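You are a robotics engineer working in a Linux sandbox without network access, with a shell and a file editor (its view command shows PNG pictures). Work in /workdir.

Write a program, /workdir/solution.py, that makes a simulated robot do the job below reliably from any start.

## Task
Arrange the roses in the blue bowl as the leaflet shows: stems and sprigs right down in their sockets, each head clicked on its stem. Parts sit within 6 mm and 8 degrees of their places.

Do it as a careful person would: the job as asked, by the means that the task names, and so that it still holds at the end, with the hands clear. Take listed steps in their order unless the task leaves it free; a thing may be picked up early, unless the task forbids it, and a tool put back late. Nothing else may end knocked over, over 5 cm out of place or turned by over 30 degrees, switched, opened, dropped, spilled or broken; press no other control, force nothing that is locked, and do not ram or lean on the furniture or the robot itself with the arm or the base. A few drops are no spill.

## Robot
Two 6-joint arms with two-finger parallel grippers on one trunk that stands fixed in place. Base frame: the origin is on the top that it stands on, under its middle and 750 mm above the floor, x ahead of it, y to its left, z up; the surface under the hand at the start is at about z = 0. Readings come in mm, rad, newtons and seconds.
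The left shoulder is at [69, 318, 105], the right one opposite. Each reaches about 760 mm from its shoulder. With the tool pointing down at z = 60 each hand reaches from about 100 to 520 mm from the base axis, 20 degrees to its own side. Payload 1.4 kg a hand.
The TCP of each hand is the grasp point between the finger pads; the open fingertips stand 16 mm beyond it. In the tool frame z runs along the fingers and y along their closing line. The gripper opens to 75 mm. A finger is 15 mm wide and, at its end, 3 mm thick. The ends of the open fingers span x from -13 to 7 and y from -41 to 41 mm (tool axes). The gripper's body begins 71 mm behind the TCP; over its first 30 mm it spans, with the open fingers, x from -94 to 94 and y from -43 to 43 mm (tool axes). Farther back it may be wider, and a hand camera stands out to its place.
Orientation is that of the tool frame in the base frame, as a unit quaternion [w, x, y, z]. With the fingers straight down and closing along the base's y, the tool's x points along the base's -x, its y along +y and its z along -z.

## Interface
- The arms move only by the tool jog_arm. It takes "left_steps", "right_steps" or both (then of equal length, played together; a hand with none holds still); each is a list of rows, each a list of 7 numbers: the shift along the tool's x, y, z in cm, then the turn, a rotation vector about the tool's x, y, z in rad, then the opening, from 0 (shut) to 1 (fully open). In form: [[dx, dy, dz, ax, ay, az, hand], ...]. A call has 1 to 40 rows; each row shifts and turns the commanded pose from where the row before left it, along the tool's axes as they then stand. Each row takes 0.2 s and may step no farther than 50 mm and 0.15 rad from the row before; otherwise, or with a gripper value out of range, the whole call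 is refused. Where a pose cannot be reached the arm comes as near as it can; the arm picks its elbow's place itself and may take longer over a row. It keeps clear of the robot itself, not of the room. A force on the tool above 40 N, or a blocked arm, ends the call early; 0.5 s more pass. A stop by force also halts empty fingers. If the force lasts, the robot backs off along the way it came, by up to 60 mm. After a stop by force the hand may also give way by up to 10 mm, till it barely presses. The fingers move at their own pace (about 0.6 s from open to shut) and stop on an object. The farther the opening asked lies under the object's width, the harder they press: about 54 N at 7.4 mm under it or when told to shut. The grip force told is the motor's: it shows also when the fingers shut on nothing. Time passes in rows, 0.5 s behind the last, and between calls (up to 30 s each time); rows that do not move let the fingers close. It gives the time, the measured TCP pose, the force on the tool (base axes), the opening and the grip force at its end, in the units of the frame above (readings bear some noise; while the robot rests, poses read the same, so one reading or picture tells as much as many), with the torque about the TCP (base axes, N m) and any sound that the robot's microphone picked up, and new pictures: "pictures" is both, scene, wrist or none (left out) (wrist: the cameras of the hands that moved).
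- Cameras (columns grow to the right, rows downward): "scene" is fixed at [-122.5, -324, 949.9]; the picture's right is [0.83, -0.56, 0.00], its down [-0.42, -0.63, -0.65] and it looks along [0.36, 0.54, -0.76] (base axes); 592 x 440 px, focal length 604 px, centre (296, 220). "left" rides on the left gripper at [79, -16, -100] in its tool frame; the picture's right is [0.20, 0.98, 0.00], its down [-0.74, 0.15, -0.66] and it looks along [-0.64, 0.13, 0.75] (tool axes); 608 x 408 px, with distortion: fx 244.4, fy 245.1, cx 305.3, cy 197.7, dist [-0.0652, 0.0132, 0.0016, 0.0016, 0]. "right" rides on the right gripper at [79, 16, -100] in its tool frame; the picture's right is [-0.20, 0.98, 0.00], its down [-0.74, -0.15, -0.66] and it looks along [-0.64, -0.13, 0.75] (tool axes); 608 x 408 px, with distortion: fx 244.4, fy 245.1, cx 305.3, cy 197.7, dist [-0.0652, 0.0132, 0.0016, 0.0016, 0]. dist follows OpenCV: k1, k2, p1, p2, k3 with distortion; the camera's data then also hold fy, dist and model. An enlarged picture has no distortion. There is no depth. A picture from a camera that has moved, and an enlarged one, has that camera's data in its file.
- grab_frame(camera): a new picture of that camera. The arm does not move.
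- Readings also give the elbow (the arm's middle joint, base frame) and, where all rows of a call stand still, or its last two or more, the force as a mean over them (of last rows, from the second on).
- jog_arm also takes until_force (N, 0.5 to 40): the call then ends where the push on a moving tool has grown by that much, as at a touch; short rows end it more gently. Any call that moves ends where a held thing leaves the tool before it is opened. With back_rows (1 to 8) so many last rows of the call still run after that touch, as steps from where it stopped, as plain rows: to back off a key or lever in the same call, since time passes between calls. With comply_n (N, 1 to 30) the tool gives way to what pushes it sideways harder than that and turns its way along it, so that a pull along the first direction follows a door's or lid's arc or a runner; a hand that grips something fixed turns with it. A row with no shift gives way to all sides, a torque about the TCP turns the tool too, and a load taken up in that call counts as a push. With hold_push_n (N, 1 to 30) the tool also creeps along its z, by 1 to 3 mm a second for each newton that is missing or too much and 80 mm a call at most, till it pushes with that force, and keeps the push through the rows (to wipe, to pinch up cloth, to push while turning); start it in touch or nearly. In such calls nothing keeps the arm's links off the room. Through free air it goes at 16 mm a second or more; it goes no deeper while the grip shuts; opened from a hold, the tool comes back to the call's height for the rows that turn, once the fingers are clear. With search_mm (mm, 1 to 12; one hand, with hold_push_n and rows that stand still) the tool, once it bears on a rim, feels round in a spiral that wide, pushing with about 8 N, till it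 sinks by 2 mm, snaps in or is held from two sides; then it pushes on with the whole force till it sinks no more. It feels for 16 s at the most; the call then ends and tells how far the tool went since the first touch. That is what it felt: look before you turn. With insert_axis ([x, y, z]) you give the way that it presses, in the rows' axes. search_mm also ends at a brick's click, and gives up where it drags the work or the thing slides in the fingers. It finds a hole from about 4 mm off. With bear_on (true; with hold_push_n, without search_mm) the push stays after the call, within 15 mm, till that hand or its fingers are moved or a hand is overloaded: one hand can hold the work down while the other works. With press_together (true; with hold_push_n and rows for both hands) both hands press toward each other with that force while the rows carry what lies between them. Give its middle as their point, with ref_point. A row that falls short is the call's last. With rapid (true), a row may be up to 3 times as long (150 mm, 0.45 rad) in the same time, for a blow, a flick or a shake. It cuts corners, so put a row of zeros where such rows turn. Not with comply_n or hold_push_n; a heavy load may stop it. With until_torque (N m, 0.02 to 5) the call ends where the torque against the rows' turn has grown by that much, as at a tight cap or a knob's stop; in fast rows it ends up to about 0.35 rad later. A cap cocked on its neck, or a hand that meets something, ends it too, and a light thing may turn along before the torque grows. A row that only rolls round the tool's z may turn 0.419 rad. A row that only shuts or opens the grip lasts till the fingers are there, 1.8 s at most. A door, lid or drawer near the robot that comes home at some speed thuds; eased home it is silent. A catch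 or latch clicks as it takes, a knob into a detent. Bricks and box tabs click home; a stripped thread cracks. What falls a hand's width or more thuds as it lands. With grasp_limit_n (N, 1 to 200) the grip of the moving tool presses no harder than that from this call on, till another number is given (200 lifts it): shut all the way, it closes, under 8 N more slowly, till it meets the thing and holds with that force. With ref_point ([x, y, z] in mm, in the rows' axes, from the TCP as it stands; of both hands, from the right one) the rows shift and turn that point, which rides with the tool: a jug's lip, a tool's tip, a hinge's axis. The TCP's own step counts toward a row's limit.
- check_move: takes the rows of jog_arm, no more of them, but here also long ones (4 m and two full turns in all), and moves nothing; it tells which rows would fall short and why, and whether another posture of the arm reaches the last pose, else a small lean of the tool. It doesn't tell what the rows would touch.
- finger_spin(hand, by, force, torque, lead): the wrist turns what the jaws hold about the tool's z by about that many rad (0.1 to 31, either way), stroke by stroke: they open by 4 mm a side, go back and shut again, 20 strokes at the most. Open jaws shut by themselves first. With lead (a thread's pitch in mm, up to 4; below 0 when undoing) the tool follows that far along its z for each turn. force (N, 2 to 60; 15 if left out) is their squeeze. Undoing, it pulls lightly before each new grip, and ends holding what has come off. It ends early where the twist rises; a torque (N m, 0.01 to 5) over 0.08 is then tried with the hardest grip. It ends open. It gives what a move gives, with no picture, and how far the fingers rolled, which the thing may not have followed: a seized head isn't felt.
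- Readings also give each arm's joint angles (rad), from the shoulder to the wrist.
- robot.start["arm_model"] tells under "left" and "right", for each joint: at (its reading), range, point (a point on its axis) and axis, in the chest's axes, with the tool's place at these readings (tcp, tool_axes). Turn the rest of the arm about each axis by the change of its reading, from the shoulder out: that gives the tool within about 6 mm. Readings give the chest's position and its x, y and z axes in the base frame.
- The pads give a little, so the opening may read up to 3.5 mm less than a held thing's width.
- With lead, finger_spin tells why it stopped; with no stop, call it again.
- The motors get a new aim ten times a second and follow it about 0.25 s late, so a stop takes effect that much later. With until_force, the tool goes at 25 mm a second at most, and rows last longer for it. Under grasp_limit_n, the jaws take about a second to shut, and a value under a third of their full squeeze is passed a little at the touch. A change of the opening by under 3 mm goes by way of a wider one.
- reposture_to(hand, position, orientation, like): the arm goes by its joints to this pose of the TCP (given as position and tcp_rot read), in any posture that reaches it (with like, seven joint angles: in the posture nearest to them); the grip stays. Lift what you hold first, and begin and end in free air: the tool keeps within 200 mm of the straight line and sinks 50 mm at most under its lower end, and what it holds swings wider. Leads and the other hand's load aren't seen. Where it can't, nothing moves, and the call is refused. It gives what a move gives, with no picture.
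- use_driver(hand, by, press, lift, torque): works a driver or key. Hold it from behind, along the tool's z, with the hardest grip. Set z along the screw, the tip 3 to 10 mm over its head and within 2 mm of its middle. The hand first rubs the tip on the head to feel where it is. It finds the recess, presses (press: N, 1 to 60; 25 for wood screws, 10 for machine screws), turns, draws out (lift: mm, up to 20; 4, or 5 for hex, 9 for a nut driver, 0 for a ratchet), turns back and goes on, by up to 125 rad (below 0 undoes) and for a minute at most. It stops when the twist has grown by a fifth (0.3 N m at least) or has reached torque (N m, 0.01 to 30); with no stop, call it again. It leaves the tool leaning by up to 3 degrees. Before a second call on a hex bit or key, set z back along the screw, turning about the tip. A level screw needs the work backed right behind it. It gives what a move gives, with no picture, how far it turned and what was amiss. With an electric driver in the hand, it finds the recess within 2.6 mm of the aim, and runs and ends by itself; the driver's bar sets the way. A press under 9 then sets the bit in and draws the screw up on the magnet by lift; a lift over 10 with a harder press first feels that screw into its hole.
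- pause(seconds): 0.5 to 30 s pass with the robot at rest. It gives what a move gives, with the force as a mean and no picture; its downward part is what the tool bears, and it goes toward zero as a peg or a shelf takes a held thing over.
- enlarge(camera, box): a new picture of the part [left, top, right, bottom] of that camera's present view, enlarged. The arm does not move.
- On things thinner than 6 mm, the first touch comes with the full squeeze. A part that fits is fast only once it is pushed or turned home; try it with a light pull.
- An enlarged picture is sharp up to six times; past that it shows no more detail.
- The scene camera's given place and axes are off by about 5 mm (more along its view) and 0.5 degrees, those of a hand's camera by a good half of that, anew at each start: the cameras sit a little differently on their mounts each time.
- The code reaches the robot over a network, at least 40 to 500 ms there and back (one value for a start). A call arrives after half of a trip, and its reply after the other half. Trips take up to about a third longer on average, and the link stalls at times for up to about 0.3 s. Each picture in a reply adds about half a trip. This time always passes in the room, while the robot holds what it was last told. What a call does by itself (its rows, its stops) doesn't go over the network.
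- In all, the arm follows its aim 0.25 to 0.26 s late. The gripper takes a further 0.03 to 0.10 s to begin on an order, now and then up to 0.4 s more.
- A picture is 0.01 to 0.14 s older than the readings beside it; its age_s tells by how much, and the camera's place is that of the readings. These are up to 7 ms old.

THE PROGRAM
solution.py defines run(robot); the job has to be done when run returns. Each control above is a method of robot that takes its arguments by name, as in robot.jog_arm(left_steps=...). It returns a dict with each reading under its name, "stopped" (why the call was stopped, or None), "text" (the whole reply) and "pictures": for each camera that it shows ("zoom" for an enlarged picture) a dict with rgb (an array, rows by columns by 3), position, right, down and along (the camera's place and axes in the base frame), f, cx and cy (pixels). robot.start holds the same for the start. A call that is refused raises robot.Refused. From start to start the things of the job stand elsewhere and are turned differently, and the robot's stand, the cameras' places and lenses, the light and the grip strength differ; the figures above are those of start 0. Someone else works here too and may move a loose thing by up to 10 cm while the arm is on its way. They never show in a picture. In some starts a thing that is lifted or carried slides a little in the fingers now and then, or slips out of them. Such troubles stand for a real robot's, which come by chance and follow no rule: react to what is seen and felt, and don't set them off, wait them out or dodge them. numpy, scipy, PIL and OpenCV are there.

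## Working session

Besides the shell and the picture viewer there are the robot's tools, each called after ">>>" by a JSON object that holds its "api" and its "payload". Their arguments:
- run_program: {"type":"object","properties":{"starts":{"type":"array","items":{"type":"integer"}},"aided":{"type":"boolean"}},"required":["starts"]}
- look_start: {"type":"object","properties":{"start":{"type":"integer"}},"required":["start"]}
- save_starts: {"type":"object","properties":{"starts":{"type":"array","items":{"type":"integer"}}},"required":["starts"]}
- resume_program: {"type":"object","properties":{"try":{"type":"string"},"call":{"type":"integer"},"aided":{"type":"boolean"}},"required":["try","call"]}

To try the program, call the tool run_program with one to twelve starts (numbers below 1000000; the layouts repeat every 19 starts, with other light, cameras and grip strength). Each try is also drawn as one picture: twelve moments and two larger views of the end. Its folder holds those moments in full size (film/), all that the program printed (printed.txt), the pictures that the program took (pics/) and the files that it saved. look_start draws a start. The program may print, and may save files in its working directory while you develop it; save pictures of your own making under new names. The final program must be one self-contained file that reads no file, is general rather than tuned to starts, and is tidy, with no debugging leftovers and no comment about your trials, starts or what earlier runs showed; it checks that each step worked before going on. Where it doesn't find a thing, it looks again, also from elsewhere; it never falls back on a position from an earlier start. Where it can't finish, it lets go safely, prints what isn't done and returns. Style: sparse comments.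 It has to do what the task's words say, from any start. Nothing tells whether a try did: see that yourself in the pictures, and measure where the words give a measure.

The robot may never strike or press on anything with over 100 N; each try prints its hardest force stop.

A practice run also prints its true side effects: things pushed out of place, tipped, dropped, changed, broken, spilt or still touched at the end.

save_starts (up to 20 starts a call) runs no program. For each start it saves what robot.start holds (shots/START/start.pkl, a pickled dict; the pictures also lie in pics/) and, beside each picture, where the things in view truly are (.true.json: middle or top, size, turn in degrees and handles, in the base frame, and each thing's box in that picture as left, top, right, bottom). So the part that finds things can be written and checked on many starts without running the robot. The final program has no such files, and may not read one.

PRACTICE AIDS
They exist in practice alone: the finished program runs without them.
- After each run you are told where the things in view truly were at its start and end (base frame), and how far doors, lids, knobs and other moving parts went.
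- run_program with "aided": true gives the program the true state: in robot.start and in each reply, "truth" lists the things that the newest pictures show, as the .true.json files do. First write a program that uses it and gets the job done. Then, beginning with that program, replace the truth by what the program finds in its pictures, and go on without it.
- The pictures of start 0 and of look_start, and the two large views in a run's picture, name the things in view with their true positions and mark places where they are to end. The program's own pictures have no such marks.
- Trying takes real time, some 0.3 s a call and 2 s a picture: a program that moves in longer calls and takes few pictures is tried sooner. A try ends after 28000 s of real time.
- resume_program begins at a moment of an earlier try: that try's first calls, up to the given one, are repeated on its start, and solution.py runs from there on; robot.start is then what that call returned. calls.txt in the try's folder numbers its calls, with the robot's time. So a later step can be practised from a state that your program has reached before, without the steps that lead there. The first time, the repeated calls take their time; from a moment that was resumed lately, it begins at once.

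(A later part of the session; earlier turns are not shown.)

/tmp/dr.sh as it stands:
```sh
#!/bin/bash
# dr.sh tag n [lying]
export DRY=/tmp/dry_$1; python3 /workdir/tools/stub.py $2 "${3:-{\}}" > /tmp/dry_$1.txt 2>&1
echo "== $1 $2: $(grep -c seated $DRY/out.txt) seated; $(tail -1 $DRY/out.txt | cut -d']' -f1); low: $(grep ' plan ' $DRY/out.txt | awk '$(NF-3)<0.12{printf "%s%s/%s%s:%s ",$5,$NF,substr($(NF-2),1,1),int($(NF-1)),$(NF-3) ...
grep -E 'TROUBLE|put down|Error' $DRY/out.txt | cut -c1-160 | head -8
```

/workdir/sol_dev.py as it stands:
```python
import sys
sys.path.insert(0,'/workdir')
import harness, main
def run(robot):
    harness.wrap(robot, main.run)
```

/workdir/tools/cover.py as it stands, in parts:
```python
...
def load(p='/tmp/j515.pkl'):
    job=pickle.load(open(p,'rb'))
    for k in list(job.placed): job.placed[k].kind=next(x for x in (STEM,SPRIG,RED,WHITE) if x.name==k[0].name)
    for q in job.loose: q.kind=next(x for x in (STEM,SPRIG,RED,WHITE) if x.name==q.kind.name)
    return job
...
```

```bash
cd /workdir; cp final_032.py solution.py; f=runs/035_start515/out.txt; grep -v -E "option|stands| head red| head white|route | rod | fix | bowl " $f | cut -c1-230 | awk -F'[[ ]' '$2>=340' | head -70; grep -E "stands (stem|sprig)" $f | cut -c1-150 | head -24; grep "check left" $f | cut -c1-420
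```

```text
[340 1514s cpu155] stock 4 red [159 283  44][ 0.  0. -1.]; whi [420  96  12]; whi [338  97  11]; whi [502 260  10]
[340 1514s cpu156] plan red head [159.02 282.88  43.51] 0.00 left 159.10 2
[340 1514s cpu156]   rough 0.52 [159.02 282.88  46.51] [-0.08  0.35 -0.93]
[345 1551s cpu157] sight 0.97 [-4.28  0.96  0.  ]
[350 1561s cpu157] grip 9.80
[351 1563s cpu175] put down Line(foot=array([182.87, 114.1 ,  31.29]), axis=array([-0.25, -0.93, -0.27])) 0.00 10
[442 1756s cpu216] stock 4 red [190 116  31][-0.36 -0.89 -0.27]; whi [419  96  11]; whi [337  98  10]; whi [502 262   9]
[442 1756s cpu216] plan red head [189.89 115.69  30.63] 0.00 left 105.00 2
[447 1791s cpu217] sight 0.92 [-3.65  0.52  0.  ]
[452 1802s cpu217] grip 46.00
[453 1804s cpu222] put down Line(foot=array([137.67, 119.88,   9.69]), axis=array([ 0.75, -0.39,  0.53])) 0.22 4
[544 1978s cpu268] stock 7 spr [358 280  69]; spr [322 294  64]; spr [294 263  69]; red [137 123   5][0.85 0.01 0.52]; whi [422  96  11]; whi [337  98  11]; whi [502 263  10]
[544 1978s cpu270] plan sprig [294.03 263.34  68.63] 0.10 left 28.00 8
[549 2020s cpu271] TROUBLE the sprig is not where it was
[637 2200s cpu313] stock 4 red [136 124   7][ 0.88 -0.03  0.48]; whi [420  96  11]; whi [337  98  11]; whi [502 260  11]
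[637 2200s cpu314] plan red head [136.09 124.35   7.42] 0.18 right 70.00 2
[640 2235s cpu314] sight 0.77 [ 1.28 -1.37  0.  ]
[644 2243s cpu314] grip 46.00
[645 2245s cpu314] stage 2 right 10.51 3.55
[650 2258s cpu315]   sight 0 [] [] chi 0 0
[651 2258s cpu315]   sight 1 [(1, 1.19), (7, 1.48), (0, 1.15)] [(78, -3.6), (111, -2.65), (122, -0.26)] chi 1 0.15
[652 2258s cpu315]   sight 2 [] [] chi 0 0
[652 2258s cpu324] align [-3.9  -2.2  -0.93] slant 1.5 height 16.4 [-0.73  0.64 -3.9 ] [-0.94  0.01 -0.35] 3.00
[654 2271s cpu325]   sight 0 [] [] chi 0 0
[655 2271s cpu325]   sight 1 [(1, 0.03), (7, 0.09), (0, -0.1)] [(78, -0.04), (111, 0.12), (122, -0.25)] chi 0 0.15
[656 2271s cpu325]   sight 2 [] [] chi 0 0
[656 2271s cpu332] align [ 0.43 -0.99 -0.13] slant 0.4 height 6.8 [-0.49  0.33 -4.14] [-0.93  0.01 -0.36] 3.00
[659 2287s cpu332] push 8 0.00 0.00 reached 6.9 [ 0.12 -1.08 -0.19] [-2.4 -5.1  0.1] 46.00    
[660 2290s cpu332] push 7.88 3 0 reached 17.1 [-1.42 -4.52 -1.07] [0.  0.5 3.4] 46.00     
[664 2298s cpu332]   sight 0 [] [] chi 0 0
[665 2298s cpu332]   sight 1 [(1, -0.96), (7, -0.84), (0, -0.35)] [(78, -1.04), (111, -1.37), (122, -0.0)] chi 0 0.15
[666 2298s cpu332]   sight 2 [] [] chi 0 0
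[671 2320s cpu339]   sight 3 [(1, -3.62), (7, -3.4), (0, 0.15)] [(78, 8.78), (111, 9.2), (122, -2.99)] chi 1 0.15
[671 2320s cpu339] align [-6.99 11.53  1.69] slant 3.1 height 7.9 [-1.03  1.33 -2.97] [-0.92 -0.07 -0.39] 0.31
[674 2326s cpu339]   sight 0 [] [] chi 0 0
[675 2326s cpu339]   sight 1 [(1, -0.13), (7, -0.36), (0, -0.15)] [(78, 0.39), (111, 0.18), (122, -0.5)] chi 0 0.15
[676 2326s cpu339]   sight 2 [] [] chi 0 0
[676 2326s cpu349] align [0.93 0.01 0.1 ] slant 0.4 height 8.1 [-1.29  0.77 -2.16] [-0.92 -0.07 -0.39] 3.00
[677 2339s cpu349] push 8 0.00 0.00 reached 6.2 [1.58 1.14 0.41] [0.3 1.  0.9] 46.00  
[678 2342s cpu349] push 7.23 3 0 reached 9.5 [-1.74  2.48  0.33] [-0.3 -2.4  0.8] 46.00   snap
[683 2347s cpu349] seated red head 2
[709 2399s cpu375] stock 6 ste [286 279  71]; ste [339 219 142][ 0.26  0.74 -0.63]; ste [337 306  83][-0.37 -0.71  0.6 ]; whi [420  96  10]; whi [336  96   9]; whi [502 261  11]
[794 2582s cpu416] stock 3 whi [419  96  11]; whi [337  98  10]; whi [504 262  11]
[59 879s cpu15] stands sprig 8 [0.82 0.98 0.08 0.   0.99 0.16 0.63]
[59 879s cpu15] stands sprig 7 [0.   0.   0.   0.02 0.   0.   0.  ]
[59 879s cpu15] stands sprig 6 [0.48 0.   0.   1.   0.01 0.02 0.   0.  ]
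[59 879s cpu15] stands stem 5 [0.94 0.28]
[59 879s cpu15] stands stem 4 [0.04 1.   0.81 0.01 0.92 0.99 0.42 0.27 0.54]
[59 879s cpu15] stands stem 3 [0.02 0.93 0.41 1.   0.38 0.39]
[129 1046s cpu48] stands sprig 7 [0.99 0.33 0.92 0.65 0.68 1.   1.  ]
[129 1046s cpu48] stands sprig 6 [0.92 0.74 1.   0.88 0.55 0.58 1.   1.  ]
[129 1046s cpu48] stands stem 4 [1.   1.   0.   0.27 0.54]
[129 1046s cpu48] stands stem 3 [0.95 0.   0.01 0.17 0.   0.   0.98 0.38 0.38]
[189 1186s cpu76] stands sprig 8 [1.   0.02 0.7  0.29]
[189 1186s cpu76] stands stem 4 [0.87 1.   0.   0.99 0.27 0.   0.27 0.55]
[189 1186s cpu76] stands stem 3 [1.   1.   0.99 1.   1.   1.   1.   1.   1.  ]
[252 1320s cpu102] stands stem 5 [0.98 0.54 0.   0.05 0.52 0.15 0.69]
[252 1320s cpu102] stands stem 4 [0.05 0.99 0.86 0.95 0.   0.   0.27 0.55]
[340 1514s cpu138] stands sprig 8 [0.81 0.99 0.17 0.02 0.13 1.   0.44]
[340 1514s cpu139] stands stem 5 [1.   1.   1.   1.   1.   1.   0.77 0.8  0.54 1.   1.   1.  ]
[340 1514s cpu139] stands stem 4 [0.   0.87 0.9  0.03 1.   0.27 0.54]
[442 1756s cpu197] stands sprig 8 [0.03 0.08 0.   0.25 0.99 1.  ]
[442 1756s cpu197] stands stem 4 [0.02 0.07 0.99 0.02 1.   1.   0.27 0.54]
[544 1978s cpu240] stands sprig 8 [0.09 0.07 0.02 0.14 0.71 1.  ]
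[544 1978s cpu240] stands stem 4 [0.03 0.07 1.   0.09 1.   1.   0.27 0.54]
[637 2200s cpu290] stands sprig 8 [0.99 1.   0.73 0.77]
[637 2200s cpu290] stands stem 4 [0.01 0.09 0.98 0.   1.   1.   1.   0.27 0.55]
[190 1186s cpu87] check left left hand would fall short: row 19 (row 19: the arm would meet the robot's body; short by 5.0 mm and 0.035 rad; no clear posture reaches the last pose from here; it does with the tool turned by [0.192, 0.175, -0.07] rad about the base axes) [ 1.2   0.   -0.15  1.1   0.    0.  ] [ 0.42 -0.35  0.76  1.38  0.17 -0.31]
[191 1186s cpu87] check left left hand would fall short: row 33 (row 33: the arm would meet the robot's body; short by 4.0 mm and 0.035 rad; no clear posture reaches the last pose from here; it does with the tool turned by [-0.262, 0.017, 0.035] rad about the base axes) [ 1.2   0.   -0.15  1.1   0.    0.  ] [ 0.42 -0.35  0.76  1.38  0.17 -0.31]
```

```bash
cd /workdir; grep ' plan ' /tmp/dry_g515/out.txt | cut -d']' -f2- > /tmp/pa; cp sol_dev.py solution.py; /tmp/dr.sh h515 515 & /tmp/dr.sh h4 4 "{9:((-167,34,44),(0,0,-1))}"; wait; grep ' plan ' /tmp/dry_h515/out.txt | cut -d']' -f2- | diff - /tmp/pa && echo same plans; grep -E "rough|Traceback" /tmp/dry_h4/out.txt | head -3; cp final.py solution.py; cp final.py final_036.py; rm -rf src_036; cp -r src src_036; python3 -m pyflakes solution.py 2>&1 | head -5; grep -n -E "LOG|SAVE|STOCK|#dev|open\(|pickle|tag" solution.py | grep -v -i stage | head; awk 'length>140' solution.py | wc -l; diff final_032.py solution.py | grep -c '^[<>]'
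```

```text
== h515 515: 15 seated; [413 542s cpu50; low:  w: 
== h4 4: 15 seated; [480 648s cpu70; low: red2/l153:0.00  w: 
[328 428s cpu54] put down Line(foot=array([86.63, 99.11, 31.29]), axis=array([ 0.75, -0.61, -0.27])) 0.02 27
same plans
[321 414s cpu39]   rough 0.54 [150. 290.  47.] [-0.3  -0.33 -0.89]
python3.13: No module named pyflakes
0
62
```

>>> {"api": "run_program", "payload": {"starts": [609,610,611,613,614,617,618,620,622,623,624,625]}}

```text
start 609: the program ran to its end; ended at 1028 s after 610 calls; force stops 0; side effects: none; picture: runs/036_start609/film.png
truly, at the start (base frame, mm): rose stem middle [242.0, 411.0, 69.0], turned -90.0 degrees; rose stem middle [294.0, 411.0, 69.0], turned -90.0 degrees; green sprig middle [497.0, 342.0, 68.0], turned -90.0 degrees; rose stem middle [346.0, 411.0, 69.0], turned -90.0 degrees; rose stem middle [398.0, 411.0, 69.0], turned -90.0 degrees; green sprig middle [427.0, 349.0, 68.0], turned -90.0 degrees; rose stem middle [450.0, 411.0, 69.0], turned -90.0 degrees; rose stem middle [502.0, 411.0, 69.0], turned -90.0 degrees; green sprig middle [422.0, 176.0, 68.0], turned -90.0 degrees; red rose head middle [156.0, 151.0, 22.0], turned 162.0 degrees; white rose head middle [330.0, 104.0, 30.0], turned -50.0 degrees; red rose head middle [496.0, 104.0, 30.0], turned -10.0 degrees; white rose head middle [413.0, 104.0, 30.0], turned 30.0 degrees; red rose head middle [496.0, 187.0, 30.0], turned 70.0 degrees; white rose head middle [482.0, 285.0, 30.0], turned 11.0 degrees; red cloth napkin middle [305.0, 608.0, 20.0], its own corners [[343.0, 595.0, 1.0], [339.0, 493.0, 1.0], [367.0, 550.0, 24.0], [301.0, 714.0, 1.0]], 20% lying open
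truly, at the end (base frame, mm): rose stem middle [347.0, 308.0, 120.0], turned -49.0 degrees; rose stem middle [304.0, 277.0, 128.0], turned -51.0 degrees; green sprig middle [380.0, 256.0, 120.0], turned -61.0 degrees; rose stem middle [257.0, 256.0, 120.0], turned -43.0 degrees; rose stem middle [342.0, 256.0, 128.0], turned -60.0 degrees; green sprig middle [286.0, 202.0, 120.0], turned -171.0 degrees; rose stem middle [347.0, 204.0, 120.0], turned -143.0 degrees; rose stem middle [305.0, 234.0, 128.0], turned -120.0 degrees; green sprig middle [286.0, 310.0, 120.0], turned -78.0 degrees; red rose head middle [360.0, 256.0, 199.0], turned 172.0 degrees; white rose head middle [366.0, 342.0, 182.0], turned -65.0 degrees; red rose head middle [296.0, 219.0, 199.0], turned 25.0 degrees; white rose head middle [368.0, 170.0, 182.0], turned 0.0 degrees; red rose head middle [295.0, 293.0, 199.0], turned 137.0 degrees; white rose head middle [218.0, 257.0, 182.0], turned -49.0 degrees; red cloth napkin middle [305.0, 608.0, 20.0], its own corners [[343.0, 595.0, 1.0], [339.0, 493.0, 1.0], [367.0, 550.0, 24.0], [301.0, 714.0, 1.0]], 20% lying open

start 610: the program ran to its end; ended at 873 s after 559 calls; force stops 0; side effects: none; picture: runs/036_start610/film.png
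truly, at the start (base frame, mm): rose stem middle [242.0, 411.0, 69.0], turned -90.0 degrees; rose stem middle [294.0, 411.0, 69.0], turned -90.0 degrees; green sprig middle [497.0, 342.0, 68.0], turned -90.0 degrees; rose stem middle [346.0, 411.0, 69.0], turned -90.0 degrees; rose stem middle [398.0, 411.0, 69.0], turned -90.0 degrees; green sprig middle [427.0, 349.0, 68.0], turned -90.0 degrees; rose stem middle [450.0, 411.0, 69.0], turned -90.0 degrees; rose stem middle [502.0, 411.0, 69.0], turned -90.0 degrees; green sprig middle [422.0, 176.0, 68.0], turned -90.0 degrees; red rose head middle [134.0, 196.0, 22.0], turned -25.0 degrees; white rose head middle [330.0, 104.0, 30.0], turned -50.0 degrees; red rose head middle [497.0, 82.0, 30.0], turned -176.0 degrees; white rose head middle [413.0, 104.0, 30.0], turned 30.0 degrees; red rose head middle [496.0, 187.0, 30.0], turned 70.0 degrees; white rose head middle [496.0, 270.0, 30.0], turned 110.0 degrees; red cloth napkin middle [305.0, 608.0, 20.0], its own corners [[343.0, 595.0, 1.0], [339.0, 493.0, 1.0], [367.0, 550.0, 24.0], [301.0, 714.0, 1.0]], 20% lying open
truly, at the end (base frame, mm): rose stem middle [257.0, 256.0, 120.0], turned -42.0 degrees; rose stem middle [305.0, 235.0, 128.0], turned -165.0 degrees; green sprig middle [380.0, 256.0, 120.0], turned -75.0 degrees; rose stem middle [347.0, 308.0, 120.0], turned -67.0 degrees; rose stem middle [342.0, 256.0, 128.0], turned -104.0 degrees; green sprig middle [286.0, 310.0, 120.0], turned -45.0 degrees; rose stem middle [348.0, 204.0, 120.0], turned -117.0 degrees; rose stem middle [305.0, 278.0, 128.0], turned -97.0 degrees; green sprig middle [286.0, 202.0, 120.0], turned -169.0 degrees; red rose head middle [296.0, 219.0, 199.0], turned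 -99.0 degrees; white rose head middle [366.0, 342.0, 183.0], turned -64.0 degrees; red rose head middle [360.0, 256.0, 199.0], turned 128.0 degrees; white rose head middle [368.0, 171.0, 182.0], turned 14.0 degrees; red rose head middle [297.0, 294.0, 199.0], turned 145.0 degrees; white rose head middle [218.0, 257.0, 182.0], turned 122.0 degrees; red cloth napkin middle [305.0, 608.0, 20.0], its own corners [[343.0, 595.0, 1.0], [339.0, 493.0, 1.0], [367.0, 550.0, 24.0], [301.0, 714.0, 1.0]], 20% lying open

start 611: the program ran to its end; ended at 914 s after 540 calls; force stops 0; side effects: none; picture: runs/036_start611/film.png
truly, at the start (base frame, mm): rose stem middle [242.0, 361.0, 69.0], turned -90.0 degrees; rose stem middle [294.0, 361.0, 69.0], turned -90.0 degrees; green sprig middle [497.0, 292.0, 68.0], turned -90.0 degrees; rose stem middle [346.0, 361.0, 69.0], turned -90.0 degrees; rose stem middle [398.0, 361.0, 69.0], turned -90.0 degrees; green sprig middle [427.0, 299.0, 68.0], turned -90.0 degrees; rose stem middle [450.0, 361.0, 69.0], turned -90.0 degrees; rose stem middle [502.0, 361.0, 69.0], turned -90.0 degrees; green sprig middle [422.0, 126.0, 68.0], turned -90.0 degrees; red rose head middle [116.0, 168.0, 22.0], turned 38.0 degrees; white rose head middle [330.0, 54.0, 30.0], turned -50.0 degrees; red rose head middle [496.0, 54.0, 30.0], turned -10.0 degrees; white rose head middle [413.0, 54.0, 30.0], turned 30.0 degrees; red rose head middle [496.0, 137.0, 30.0], turned 70.0 degrees; white rose head middle [496.0, 220.0, 30.0], turned 110.0 degrees; red cloth napkin middle [305.0, 558.0, 20.0], its own corners [[343.0, 545.0, 1.0], [339.0, 443.0, 1.0], [367.0, 500.0, 24.0], [301.0, 664.0, 1.0]], 20% lying open
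truly, at the end (base frame, mm): rose stem middle [305.0, 228.0, 128.0], turned -120.0 degrees; rose stem middle [347.0, 154.0, 120.0], turned -139.0 degrees; green sprig middle [380.0, 206.0, 120.0], turned -59.0 degrees; rose stem middle [257.0, 206.0, 120.0], turned -137.0 degrees; rose stem middle [347.0, 258.0, 120.0], turned -22.0 degrees; green sprig middle [286.0, 260.0, 120.0], turned -24.0 degrees; rose stem middle [305.0, 185.0, 128.0], turned -105.0 degrees; rose stem middle [342.0, 206.0, 128.0], turned -137.0 degrees; green sprig middle [286.0, 152.0, 120.0], turned 169.0 degrees; red rose head middle [295.0, 169.0, 199.0], turned -20.0 degrees; white rose head middle [367.0, 120.0, 182.0], turned -104.0 degrees; red rose head middle [296.0, 243.0, 199.0], turned -14.0 degrees; white rose head middle [366.0, 292.0, 182.0], turned 46.0 degrees; red rose head middle [360.0, 206.0, 199.0], turned 119.0 degrees; white rose head middle [218.0, 205.0, 182.0], turned 117.0 degrees; red cloth napkin middle [305.0, 558.0, 20.0], its own corners [[343.0, 545.0, 1.0], [339.0, 443.0, 1.0], [367.0, 500.0, 24.0], [301.0, 664.0, 1.0]], 20% lying open

start 613: the program ran to its end; ended at 887 s after 545 calls; force stops 0; side effects: none; picture: runs/036_start613/film.png
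truly, at the start (base frame, mm): rose stem middle [242.0, 361.0, 69.0], turned -90.0 degrees; rose stem middle [294.0, 361.0, 69.0], turned -90.0 degrees; green sprig middle [497.0, 292.0, 68.0], turned -90.0 degrees; rose stem middle [346.0, 361.0, 69.0], turned -90.0 degrees; rose stem middle [398.0, 361.0, 69.0], turned -90.0 degrees; green sprig middle [427.0, 299.0, 68.0], turned -90.0 degrees; rose stem middle [450.0, 361.0, 69.0], turned -90.0 degrees; rose stem middle [502.0, 361.0, 69.0], turned -90.0 degrees; green sprig middle [422.0, 126.0, 68.0], turned -90.0 degrees; red rose head middle [216.0, 89.0, 30.0], turned -117.0 degrees; white rose head middle [330.0, 54.0, 30.0], turned -50.0 degrees; red rose head middle [496.0, 54.0, 30.0], turned -10.0 degrees; white rose head middle [413.0, 54.0, 30.0], turned 30.0 degrees; red rose head middle [496.0, 137.0, 30.0], turned 70.0 degrees; white rose head middle [496.0, 220.0, 30.0], turned 110.0 degrees; red cloth napkin middle [305.0, 558.0, 20.0], its own corners [[343.0, 545.0, 1.0], [339.0, 443.0, 1.0], [367.0, 500.0, 24.0], [301.0, 664.0, 1.0]], 20% lying open
truly, at the end (base frame, mm): rose stem middle [342.0, 206.0, 128.0], turned -104.0 degrees; rose stem middle [347.0, 154.0, 120.0], turned -143.0 degrees; green sprig middle [380.0, 206.0, 120.0], turned -62.0 degrees; rose stem middle [257.0, 206.0, 120.0], turned -172.0 degrees; rose stem middle [305.0, 184.0, 128.0], turned -175.0 degrees; green sprig middle [286.0, 152.0, 120.0], turned -156.0 degrees; rose stem middle [347.0, 258.0, 120.0], turned -100.0 degrees; rose stem middle [305.0, 228.0, 128.0], turned -163.0 degrees; green sprig middle [286.0, 260.0, 120.0], turned -72.0 degrees; red rose head middle [360.0, 206.0, 199.0], turned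 -147.0 degrees; white rose head middle [368.0, 121.0, 182.0], turned -36.0 degrees; red rose head middle [297.0, 168.0, 199.0], turned 25.0 degrees; white rose head middle [367.0, 292.0, 182.0], turned 48.0 degrees; red rose head middle [296.0, 243.0, 199.0], turned 101.0 degrees; white rose head middle [218.0, 207.0, 183.0], turned 105.0 degrees; red cloth napkin middle [305.0, 558.0, 20.0], its own corners [[343.0, 545.0, 1.0], [339.0, 443.0, 1.0], [367.0, 500.0, 24.0], [301.0, 664.0, 1.0]], 20% lying open

start 614: the program ran to its end; ended at 856 s after 534 calls; force stops 0; side effects: none; picture: runs/036_start614/film.png
truly, at the start (base frame, mm): rose stem middle [192.0, 411.0, 69.0], turned -90.0 degrees; rose stem middle [244.0, 411.0, 69.0], turned -90.0 degrees; green sprig middle [447.0, 342.0, 68.0], turned -90.0 degrees; rose stem middle [296.0, 411.0, 69.0], turned -90.0 degrees; rose stem middle [349.0, 409.0, 69.0], turned -87.0 degrees; green sprig middle [375.0, 352.0, 68.0], turned -88.0 degrees; rose stem middle [400.0, 411.0, 69.0], turned -90.0 degrees; rose stem middle [452.0, 411.0, 69.0], turned -90.0 degrees; green sprig middle [372.0, 176.0, 68.0], turned -90.0 degrees; red rose head middle [71.0, 89.0, 22.0], turned -87.0 degrees; white rose head middle [280.0, 104.0, 30.0], turned -50.0 degrees; red rose head middle [446.0, 104.0, 30.0], turned -10.0 degrees; white rose head middle [363.0, 104.0, 30.0], turned 30.0 degrees; red rose head middle [446.0, 187.0, 30.0], turned 70.0 degrees; white rose head middle [446.0, 270.0, 30.0], turned 110.0 degrees; red cloth napkin middle [255.0, 608.0, 20.0], its own corners [[293.0, 595.0, 1.0], [289.0, 493.0, 1.0], [317.0, 550.0, 24.0], [251.0, 714.0, 1.0]], 20% lying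 open
truly, at the end (base frame, mm): rose stem middle [297.0, 204.0, 120.0], turned 162.0 degrees; rose stem middle [207.0, 255.0, 120.0], turned -154.0 degrees; green sprig middle [330.0, 256.0, 120.0], turned -45.0 degrees; rose stem middle [297.0, 308.0, 120.0], turned -49.0 degrees; rose stem middle [254.0, 277.0, 128.0], turned -47.0 degrees; green sprig middle [235.0, 202.0, 120.0], turned -165.0 degrees; rose stem middle [255.0, 234.0, 128.0], turned -120.0 degrees; rose stem middle [292.0, 256.0, 128.0], turned -62.0 degrees; green sprig middle [236.0, 310.0, 120.0], turned -65.0 degrees; red rose head middle [245.0, 293.0, 199.0], turned 75.0 degrees; white rose head middle [169.0, 254.0, 183.0], turned 35.0 degrees; red rose head middle [310.0, 256.0, 199.0], turned -5.0 degrees; white rose head middle [318.0, 171.0, 182.0], turned 4.0 degrees; red rose head middle [246.0, 219.0, 199.0], turned 125.0 degrees; white rose head middle [316.0, 343.0, 182.0], turned -148.0 degrees; red cloth napkin middle [255.0, 608.0, 20.0], its own corners [[293.0, 595.0, 1.0], [289.0, 493.0, 1.0], [317.0, 550.0, 24.0], [251.0, 714.0, 1.0]], 20% lying open

start 617: the program ran to its end; ended at 960 s after 556 calls; force stops 0; side effects: none; picture: runs/036_start617/film.png
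truly, at the start (base frame, mm): rose stem middle [192.0, 361.0, 69.0], turned -90.0 degrees; rose stem middle [244.0, 361.0, 69.0], turned -90.0 degrees; green sprig middle [447.0, 292.0, 68.0], turned -90.0 degrees; rose stem middle [296.0, 361.0, 69.0], turned -90.0 degrees; rose stem middle [348.0, 361.0, 69.0], turned -90.0 degrees; green sprig middle [377.0, 299.0, 68.0], turned -90.0 degrees; rose stem middle [400.0, 361.0, 69.0], turned -90.0 degrees; rose stem middle [452.0, 361.0, 69.0], turned -90.0 degrees; green sprig middle [372.0, 126.0, 68.0], turned -90.0 degrees; red rose head middle [88.0, 125.0, 22.0], turned 144.0 degrees; white rose head middle [280.0, 54.0, 30.0], turned -50.0 degrees; red rose head middle [446.0, 54.0, 30.0], turned -10.0 degrees; white rose head middle [363.0, 54.0, 30.0], turned 30.0 degrees; red rose head middle [456.0, 124.0, 30.0], turned 98.0 degrees; white rose head middle [446.0, 220.0, 30.0], turned 110.0 degrees; red cloth napkin middle [255.0, 558.0, 20.0], its own corners [[293.0, 545.0, 1.0], [289.0, 443.0, 1.0], [317.0, 500.0, 24.0], [251.0, 664.0, 1.0]], 20% lying open
truly, at the end (base frame, mm): rose stem middle [255.0, 227.0, 128.0], turned -150.0 degrees; rose stem middle [292.0, 206.0, 128.0], turned -100.0 degrees; green sprig middle [329.0, 206.0, 120.0], turned -60.0 degrees; rose stem middle [297.0, 154.0, 120.0], turned -108.0 degrees; rose stem middle [254.0, 185.0, 128.0], turned -129.0 degrees; green sprig middle [236.0, 260.0, 120.0], turned -46.0 degrees; rose stem middle [297.0, 258.0, 120.0], turned -63.0 degrees; rose stem middle [207.0, 206.0, 120.0], turned -137.0 degrees; green sprig middle [236.0, 152.0, 120.0], turned 170.0 degrees; red rose head middle [310.0, 205.0, 199.0], turned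 148.0 degrees; white rose head middle [318.0, 291.0, 182.0], turned -86.0 degrees; red rose head middle [245.0, 169.0, 199.0], turned -52.0 degrees; white rose head middle [316.0, 120.0, 182.0], turned 1.0 degrees; red rose head middle [246.0, 243.0, 199.0], turned 69.0 degrees; white rose head middle [168.0, 207.0, 183.0], turned 92.0 degrees; red cloth napkin middle [255.0, 558.0, 20.0], its own corners [[293.0, 545.0, 1.0], [289.0, 443.0, 1.0], [317.0, 500.0, 24.0], [251.0, 664.0, 1.0]], 20% lying open

start 618: the program ran to its end; ended at 1194 s after 563 calls; force stops 0; side effects: none; picture: runs/036_start618/film.png
truly, at the start (base frame, mm): rose stem middle [242.0, 361.0, 69.0], turned -90.0 degrees; rose stem middle [294.0, 361.0, 69.0], turned -90.0 degrees; green sprig middle [497.0, 292.0, 68.0], turned -90.0 degrees; rose stem middle [346.0, 361.0, 69.0], turned -90.0 degrees; rose stem middle [398.0, 361.0, 69.0], turned -90.0 degrees; green sprig middle [427.0, 299.0, 68.0], turned -90.0 degrees; rose stem middle [450.0, 361.0, 69.0], turned -90.0 degrees; rose stem middle [502.0, 361.0, 69.0], turned -90.0 degrees; green sprig middle [422.0, 126.0, 68.0], turned -90.0 degrees; red rose head middle [150.0, 94.0, 22.0], turned 66.0 degrees; white rose head middle [330.0, 54.0, 30.0], turned -50.0 degrees; red rose head middle [496.0, 54.0, 30.0], turned -10.0 degrees; white rose head middle [413.0, 54.0, 30.0], turned 30.0 degrees; red rose head middle [496.0, 137.0, 30.0], turned 70.0 degrees; white rose head middle [496.0, 220.0, 30.0], turned 110.0 degrees; red cloth napkin middle [305.0, 558.0, 20.0], its own corners [[343.0, 545.0, 1.0], [339.0, 443.0, 1.0], [367.0, 500.0, 24.0], [301.0, 664.0, 1.0]], 20% lying open
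truly, at the end (base frame, mm): rose stem middle [305.0, 184.0, 128.0], turned 156.0 degrees; rose stem middle [348.0, 154.0, 120.0], turned -143.0 degrees; green sprig middle [380.0, 206.0, 120.0], turned -60.0 degrees; rose stem middle [257.0, 205.0, 120.0], turned -170.0 degrees; rose stem middle [342.0, 206.0, 128.0], turned -132.0 degrees; green sprig middle [286.0, 152.0, 120.0], turned -167.0 degrees; rose stem middle [348.0, 258.0, 120.0], turned -93.0 degrees; rose stem middle [305.0, 227.0, 128.0], turned -165.0 degrees; green sprig middle [286.0, 260.0, 120.0], turned -131.0 degrees; red rose head middle [360.0, 206.0, 199.0], turned 53.0 degrees; white rose head middle [368.0, 291.0, 182.0], turned -74.0 degrees; red rose head middle [296.0, 243.0, 199.0], turned -13.0 degrees; white rose head middle [368.0, 121.0, 182.0], turned 31.0 degrees; red rose head middle [297.0, 168.0, 199.0], turned 161.0 degrees; white rose head middle [218.0, 205.0, 182.0], turned 122.0 degrees; red cloth napkin middle [305.0, 558.0, 20.0], its own corners [[343.0, 545.0, 1.0], [339.0, 443.0, 1.0], [367.0, 500.0, 24.0], [301.0, 664.0, 1.0]], 20% lying open

start 620: the program ran to its end; ended at 1005 s after 553 calls; force stops 0; side effects: none; picture: runs/036_start620/film.png
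truly, at the start (base frame, mm): rose stem middle [242.0, 361.0, 69.0], turned -90.0 degrees; rose stem middle [294.0, 361.0, 69.0], turned -90.0 degrees; green sprig middle [497.0, 292.0, 68.0], turned -90.0 degrees; rose stem middle [346.0, 361.0, 69.0], turned -90.0 degrees; rose stem middle [398.0, 361.0, 69.0], turned -90.0 degrees; green sprig middle [427.0, 299.0, 68.0], turned -90.0 degrees; rose stem middle [450.0, 361.0, 69.0], turned -90.0 degrees; rose stem middle [502.0, 361.0, 69.0], turned -90.0 degrees; green sprig middle [422.0, 126.0, 68.0], turned -90.0 degrees; red rose head middle [182.0, 232.0, 22.0], turned 24.0 degrees; white rose head middle [330.0, 54.0, 30.0], turned -50.0 degrees; red rose head middle [496.0, 54.0, 30.0], turned -10.0 degrees; white rose head middle [413.0, 54.0, 30.0], turned 30.0 degrees; red rose head middle [496.0, 137.0, 30.0], turned 70.0 degrees; white rose head middle [496.0, 220.0, 30.0], turned 110.0 degrees; red cloth napkin middle [305.0, 558.0, 20.0], its own corners [[343.0, 545.0, 1.0], [339.0, 443.0, 1.0], [367.0, 500.0, 24.0], [301.0, 664.0, 1.0]], 20% lying open
truly, at the end (base frame, mm): rose stem middle [305.0, 185.0, 128.0], turned -121.0 degrees; rose stem middle [342.0, 206.0, 128.0], turned -97.0 degrees; green sprig middle [380.0, 207.0, 120.0], turned -71.0 degrees; rose stem middle [347.0, 154.0, 120.0], turned -130.0 degrees; rose stem middle [305.0, 228.0, 128.0], turned -104.0 degrees; green sprig middle [286.0, 152.0, 120.0], turned -144.0 degrees; rose stem middle [257.0, 206.0, 120.0], turned -137.0 degrees; rose stem middle [347.0, 258.0, 120.0], turned -60.0 degrees; green sprig middle [286.0, 260.0, 120.0], turned -27.0 degrees; red rose head middle [296.0, 243.0, 199.0], turned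 -56.0 degrees; white rose head middle [367.0, 121.0, 183.0], turned -92.0 degrees; red rose head middle [296.0, 169.0, 199.0], turned 19.0 degrees; white rose head middle [367.0, 292.0, 182.0], turned 4.0 degrees; red rose head middle [360.0, 205.0, 199.0], turned 133.0 degrees; white rose head middle [219.0, 207.0, 183.0], turned 120.0 degrees; red cloth napkin middle [305.0, 558.0, 20.0], its own corners [[343.0, 545.0, 1.0], [339.0, 443.0, 1.0], [367.0, 500.0, 24.0], [301.0, 664.0, 1.0]], 20% lying open

start 622: the program ran to its end; ended at 868 s after 548 calls; force stops 0; side effects: none; picture: runs/036_start622/film.png
truly, at the start (base frame, mm): rose stem middle [242.0, 361.0, 69.0], turned -90.0 degrees; rose stem middle [294.0, 361.0, 69.0], turned -90.0 degrees; green sprig middle [497.0, 292.0, 68.0], turned -90.0 degrees; rose stem middle [346.0, 361.0, 69.0], turned -90.0 degrees; rose stem middle [398.0, 361.0, 69.0], turned -90.0 degrees; green sprig middle [427.0, 299.0, 68.0], turned -90.0 degrees; rose stem middle [450.0, 361.0, 69.0], turned -90.0 degrees; rose stem middle [502.0, 361.0, 69.0], turned -90.0 degrees; green sprig middle [422.0, 126.0, 68.0], turned -90.0 degrees; red rose head middle [106.0, 149.0, 22.0], turned -164.0 degrees; white rose head middle [330.0, 54.0, 30.0], turned -50.0 degrees; red rose head middle [496.0, 54.0, 30.0], turned -10.0 degrees; white rose head middle [413.0, 54.0, 30.0], turned 30.0 degrees; red rose head middle [496.0, 137.0, 30.0], turned 70.0 degrees; white rose head middle [496.0, 220.0, 30.0], turned 110.0 degrees; red cloth napkin middle [305.0, 558.0, 20.0], its own corners [[343.0, 545.0, 1.0], [339.0, 443.0, 1.0], [367.0, 500.0, 24.0], [301.0, 664.0, 1.0]], 20% lying open
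truly, at the end (base frame, mm): rose stem middle [342.0, 206.0, 128.0], turned -173.0 degrees; rose stem middle [305.0, 227.0, 128.0], turned -133.0 degrees; green sprig middle [380.0, 205.0, 120.0], turned -78.0 degrees; rose stem middle [257.0, 205.0, 120.0], turned -171.0 degrees; rose stem middle [305.0, 184.0, 128.0], turned -175.0 degrees; green sprig middle [286.0, 152.0, 120.0], turned -176.0 degrees; rose stem middle [347.0, 258.0, 120.0], turned -68.0 degrees; rose stem middle [347.0, 154.0, 120.0], turned -137.0 degrees; green sprig middle [286.0, 260.0, 120.0], turned -75.0 degrees; red rose head middle [296.0, 168.0, 199.0], turned 141.0 degrees; white rose head middle [367.0, 291.0, 182.0], turned -74.0 degrees; red rose head middle [296.0, 243.0, 199.0], turned 20.0 degrees; white rose head middle [366.0, 120.0, 182.0], turned 1.0 degrees; red rose head middle [360.0, 207.0, 199.0], turned 120.0 degrees; white rose head middle [218.0, 205.0, 182.0], turned -54.0 degrees; red cloth napkin middle [305.0, 558.0, 20.0], its own corners [[343.0, 545.0, 1.0], [339.0, 443.0, 1.0], [367.0, 500.0, 24.0], [301.0, 664.0, 1.0]], 20% lying open

start 623: the program ran to its end; ended at 1062 s after 531 calls; force stops 0; side effects: none; picture: runs/036_start623/film.png
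truly, at the start (base frame, mm): rose stem middle [242.0, 361.0, 69.0], turned -90.0 degrees; rose stem middle [294.0, 361.0, 69.0], turned -90.0 degrees; green sprig middle [497.0, 292.0, 68.0], turned -90.0 degrees; rose stem middle [346.0, 361.0, 69.0], turned -90.0 degrees; rose stem middle [398.0, 361.0, 69.0], turned -90.0 degrees; green sprig middle [427.0, 299.0, 68.0], turned -90.0 degrees; rose stem middle [450.0, 361.0, 69.0], turned -90.0 degrees; rose stem middle [502.0, 361.0, 69.0], turned -90.0 degrees; green sprig middle [422.0, 126.0, 68.0], turned -90.0 degrees; red rose head middle [231.0, 103.0, 30.0], turned -98.0 degrees; white rose head middle [330.0, 54.0, 30.0], turned -50.0 degrees; red rose head middle [496.0, 54.0, 30.0], turned -10.0 degrees; white rose head middle [413.0, 54.0, 30.0], turned 30.0 degrees; red rose head middle [496.0, 137.0, 30.0], turned 70.0 degrees; white rose head middle [496.0, 220.0, 30.0], turned 110.0 degrees; red cloth napkin middle [305.0, 558.0, 20.0], its own corners [[343.0, 545.0, 1.0], [339.0, 443.0, 1.0], [367.0, 500.0, 24.0], [301.0, 664.0, 1.0]], 20% lying open
truly, at the end (base frame, mm): rose stem middle [305.0, 227.0, 128.0], turned -134.0 degrees; rose stem middle [342.0, 206.0, 128.0], turned -113.0 degrees; green sprig middle [380.0, 206.0, 120.0], turned -71.0 degrees; rose stem middle [348.0, 154.0, 120.0], turned -118.0 degrees; rose stem middle [305.0, 184.0, 128.0], turned -173.0 degrees; green sprig middle [286.0, 152.0, 120.0], turned -169.0 degrees; rose stem middle [257.0, 205.0, 120.0], turned -137.0 degrees; rose stem middle [347.0, 258.0, 120.0], turned -58.0 degrees; green sprig middle [285.0, 260.0, 120.0], turned -96.0 degrees; red rose head middle [360.0, 207.0, 199.0], turned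 -168.0 degrees; white rose head middle [367.0, 292.0, 182.0], turned -56.0 degrees; red rose head middle [296.0, 243.0, 199.0], turned -13.0 degrees; white rose head middle [368.0, 120.0, 182.0], turned 1.0 degrees; red rose head middle [297.0, 168.0, 199.0], turned 161.0 degrees; white rose head middle [218.0, 204.0, 182.0], turned 98.0 degrees; red cloth napkin middle [305.0, 558.0, 20.0], its own corners [[343.0, 545.0, 1.0], [339.0, 443.0, 1.0], [367.0, 500.0, 24.0], [301.0, 664.0, 1.0]], 20% lying open

start 624: the program ran to its end; ended at 1693 s after 963 calls; force stops 1, the hardest at 42 N; side effects: none; picture: runs/036_start624/film.png
truly, at the start (base frame, mm): rose stem middle [242.0, 361.0, 69.0], turned -90.0 degrees; rose stem middle [294.0, 361.0, 69.0], turned -90.0 degrees; green sprig middle [497.0, 292.0, 68.0], turned -90.0 degrees; rose stem middle [346.0, 361.0, 69.0], turned -90.0 degrees; rose stem middle [398.0, 361.0, 69.0], turned -90.0 degrees; green sprig middle [427.0, 299.0, 68.0], turned -90.0 degrees; rose stem middle [450.0, 361.0, 69.0], turned -90.0 degrees; rose stem middle [502.0, 361.0, 69.0], turned -90.0 degrees; green sprig middle [422.0, 126.0, 68.0], turned -90.0 degrees; red rose head middle [230.0, 81.0, 30.0], turned -55.0 degrees; white rose head middle [328.0, 98.0, 30.0], turned 169.0 degrees; red rose head middle [505.0, 31.0, 30.0], turned -3.0 degrees; white rose head middle [413.0, 54.0, 30.0], turned 30.0 degrees; red rose head middle [504.0, 114.0, 30.0], turned -104.0 degrees; white rose head middle [496.0, 220.0, 30.0], turned 110.0 degrees; red cloth napkin middle [305.0, 558.0, 20.0], its own corners [[343.0, 545.0, 1.0], [339.0, 443.0, 1.0], [367.0, 500.0, 24.0], [301.0, 664.0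, 1.0]], 20% lying open
truly, at the end (base frame, mm): rose stem middle [268.0, 220.0, 128.0], turned -108.0 degrees; rose stem middle [287.0, 182.0, 128.0], turned -147.0 degrees; green sprig middle [345.0, 234.0, 120.0], turned -45.0 degrees; rose stem middle [338.0, 173.0, 120.0], turned -88.0 degrees; rose stem middle [311.0, 218.0, 128.0], turned -120.0 degrees; green sprig middle [284.0, 144.0, 120.0], turned -99.0 degrees; rose stem middle [293.0, 266.0, 120.0], turned -68.0 degrees; rose stem middle [235.0, 180.0, 120.0], turned -144.0 degrees; green sprig middle [237.0, 242.0, 120.0], turned -177.0 degrees; red rose head middle [327.0, 226.0, 199.0], turned -82.0 degrees; white rose head middle [371.0, 151.0, 182.0], turned 115.0 degrees; red rose head middle [286.0, 164.0, 199.0], turned 61.0 degrees; white rose head middle [297.0, 305.0, 182.0], turned 14.0 degrees; red rose head middle [253.0, 231.0, 199.0], turned -118.0 degrees; white rose head middle [200.0, 162.0, 182.0], turned 90.0 degrees; red cloth napkin middle [305.0, 558.0, 20.0], its own corners [[343.0, 545.0, 1.0], [339.0, 443.0, 1.0], [367.0, 500.0, 24.0], [301.0, 664.0, 1.0]], 20% lying open
the left arm was stopped: stopped in row 23 (left hand): the held thing left the tool; the commanded pose is now the measured one
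the left arm was stopped: stopped in row 4 (left hand): the force on the tool passed its limit at 42 N (the readings are from after the stop); the commanded pose is now the measured one
the sprig does not show in its seat
the sprig does not show in its seat

start 625: the program ran to its end; ended at 1134 s after 563 calls; force stops 0; side effects: none; picture: runs/036_start625/film.png
truly, at the start (base frame, mm): rose stem middle [242.0, 361.0, 69.0], turned -90.0 degrees; rose stem middle [294.0, 361.0, 69.0], turned -90.0 degrees; green sprig middle [497.0, 292.0, 68.0], turned -90.0 degrees; rose stem middle [346.0, 361.0, 69.0], turned -90.0 degrees; rose stem middle [398.0, 361.0, 69.0], turned -90.0 degrees; green sprig middle [427.0, 299.0, 68.0], turned -90.0 degrees; rose stem middle [450.0, 361.0, 69.0], turned -90.0 degrees; rose stem middle [502.0, 361.0, 69.0], turned -90.0 degrees; green sprig middle [422.0, 126.0, 68.0], turned -90.0 degrees; red rose head middle [201.0, 70.0, 22.0], turned 179.0 degrees; white rose head middle [330.0, 54.0, 30.0], turned -50.0 degrees; red rose head middle [496.0, 54.0, 30.0], turned -10.0 degrees; white rose head middle [413.0, 54.0, 30.0], turned 30.0 degrees; red rose head middle [496.0, 137.0, 30.0], turned 70.0 degrees; white rose head middle [496.0, 220.0, 30.0], turned 110.0 degrees; red cloth napkin middle [305.0, 558.0, 20.0], its own corners [[343.0, 545.0, 1.0], [339.0, 443.0, 1.0], [367.0, 500.0, 24.0], [301.0, 664.0, 1.0]], 20% lying open
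truly, at the end (base frame, mm): rose stem middle [347.0, 154.0, 120.0], turned -162.0 degrees; rose stem middle [305.0, 227.0, 128.0], turned -104.0 degrees; green sprig middle [380.0, 206.0, 120.0], turned -60.0 degrees; rose stem middle [257.0, 206.0, 120.0], turned -170.0 degrees; rose stem middle [342.0, 206.0, 128.0], turned -143.0 degrees; green sprig middle [286.0, 152.0, 120.0], turned -165.0 degrees; rose stem middle [348.0, 257.0, 120.0], turned -63.0 degrees; rose stem middle [305.0, 184.0, 128.0], turned -148.0 degrees; green sprig middle [286.0, 260.0, 120.0], turned -93.0 degrees; red rose head middle [296.0, 243.0, 199.0], turned -156.0 degrees; white rose head middle [368.0, 291.0, 182.0], turned -68.0 degrees; red rose head middle [296.0, 168.0, 199.0], turned 33.0 degrees; white rose head middle [367.0, 120.0, 182.0], turned 109.0 degrees; red rose head middle [360.0, 207.0, 199.0], turned 115.0 degrees; white rose head middle [219.0, 206.0, 183.0], turned 104.0 degrees; red cloth napkin middle [305.0, 558.0, 20.0], its own corners [[343.0, 545.0, 1.0], [339.0, 443.0, 1.0], [367.0, 500.0, 24.0], [301.0, 664.0, 1.0]], 20% lying open
```

```bash
cd /workdir/runs/036_start624; grep -n pause calls.txt | tr '\n' ';'; echo; ls film; cat printed.txt | cut -c1-120
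```

```text
7:7 5.6 s pause;315:315 484.1 s pause;395:395 613.1 s pause;539:539 904.2 s pause;674:674 1203.4 s pause;
00_0s.png
01_42s.png
02_119s.png
03_171s.png
04_270s.png
05_373s.png
06_574s.png
07_826s.png
08_1043s.png
09_1223s.png
10_1511s.png
11_1693s.png
the left arm was stopped: stopped in row 23 (left hand): the held thing left the tool; the commanded pose is now the mea
the left arm was stopped: stopped in row 4 (left hand): the force on the tool passed its limit at 42 N (the readings are
the sprig does not show in its seat
the sprig does not show in its seat
```

View /workdir/runs/036_start624/film.png

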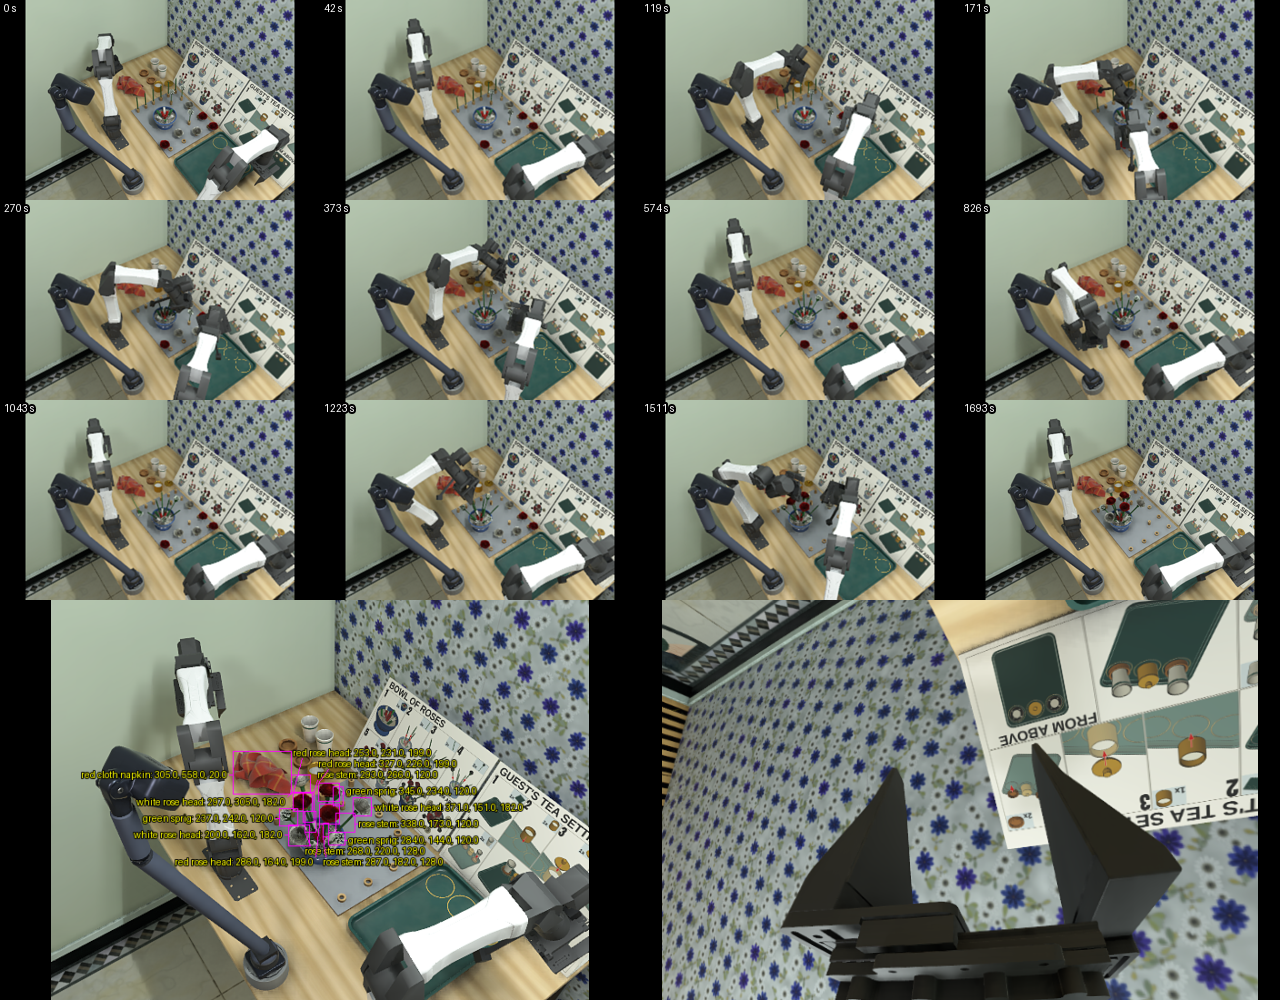

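```bash
cd /workdir/runs/036_start624; awk '($1>304&&$1<318)||($1>384&&$1<400)||($1>470&&$1<543)||($1>612&&$1<678){printf "%s:%s ",$1,substr($4,1,1)}' calls.txt; echo; python3 - <<'EOF'
import cv2, numpy as np, glob, os, json
calls=[l.split() for l in open('calls.txt')]
en=[(int(c[0]),float(c[1])) for c in calls if c[3]=='enlarge']
pics=sorted(glob.glob('pics/*_zoom.png'),key=lambda p:int(os.path.basename(p).split('_')[0]))
L=list(zip(en,pics)); sel=[]
for pause in (315,395,539,674):
    k=next(i for i,(e,p) in enumerate(L) if e[0]>pause); sel+=[L[k-3],L[k-1],L[k],L[k+1]]
out=[]
for e,p in sel:
    im=cv2.resize(cv2.imread(p),(440,300)); j=json.load(open(p[:-3]+'json'))
    cv2.putText(im,'%d %.0fs %s'%(e[0],e[1],np.round(j['position']).astype(int)),(5,20),0,.55,(0,255,255),2); out.append(im)
cv2.imwrite('/tmp/m624.png',np.vstack([np.hstack(out[i:i+4]) for i in (0,4,8,12)]))
EOF
```

```text
305:j 306:j 307:j 308:j 309:c 310:j 311:c 312:j 313:c 314:j 315:p 316:j 317:j 385:j 386:e 387:e 388:c 389:j 390:c 391:j 392:e 393:c 394:j 395:p 396:j 397:j 398:j 399:c 471:j 472:e 473:c 474:j 475:j 476:j 477:j 478:j 479:j 480:c 481:j 482:c 483:j 484:c 485:j 486:c 487:j 488:j 489:j 490:j 491:j 492:j 493:c 494:j 495:c 496:j 497:e 498:c 499:j 500:j 501:j 502:j 503:j 504:j 505:c 506:j 507:c 508:j 509:c 510:j 511:e 512:e 513:j 514:j 515:j 516:e 517:e 518:e 519:c 520:j 521:e 522:j 523:j 524:j 525:j 526:j 527:j 528:j 529:j 530:j 531:j 532:j 533:j 534:j 535:j 536:e 537:e 538:e 539:p 540:j 541:j 542:c 613:j 614:j 615:j 616:j 617:j 618:j 619:c 620:j 621:c 622:j 623:c 624:j 625:j 626:j 627:j 628:j 629:c 630:j 631:c 632:j 633:e 634:c 635:j 636:j 637:j 638:j 639:j 640:c 641:j 642:c 643:j 644:e 645:e 646:e 647:j 648:j 649:j 650:e 651:e 652:e 653:c 654:j 655:e 656:j 657:j 658:j 659:e 660:e 661:e 662:j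 663:j 664:j 665:j 666:j 667:j 668:j 669:j 670:j 671:e 672:e 673:e 674:p 675:j 676:j 677:c 
```

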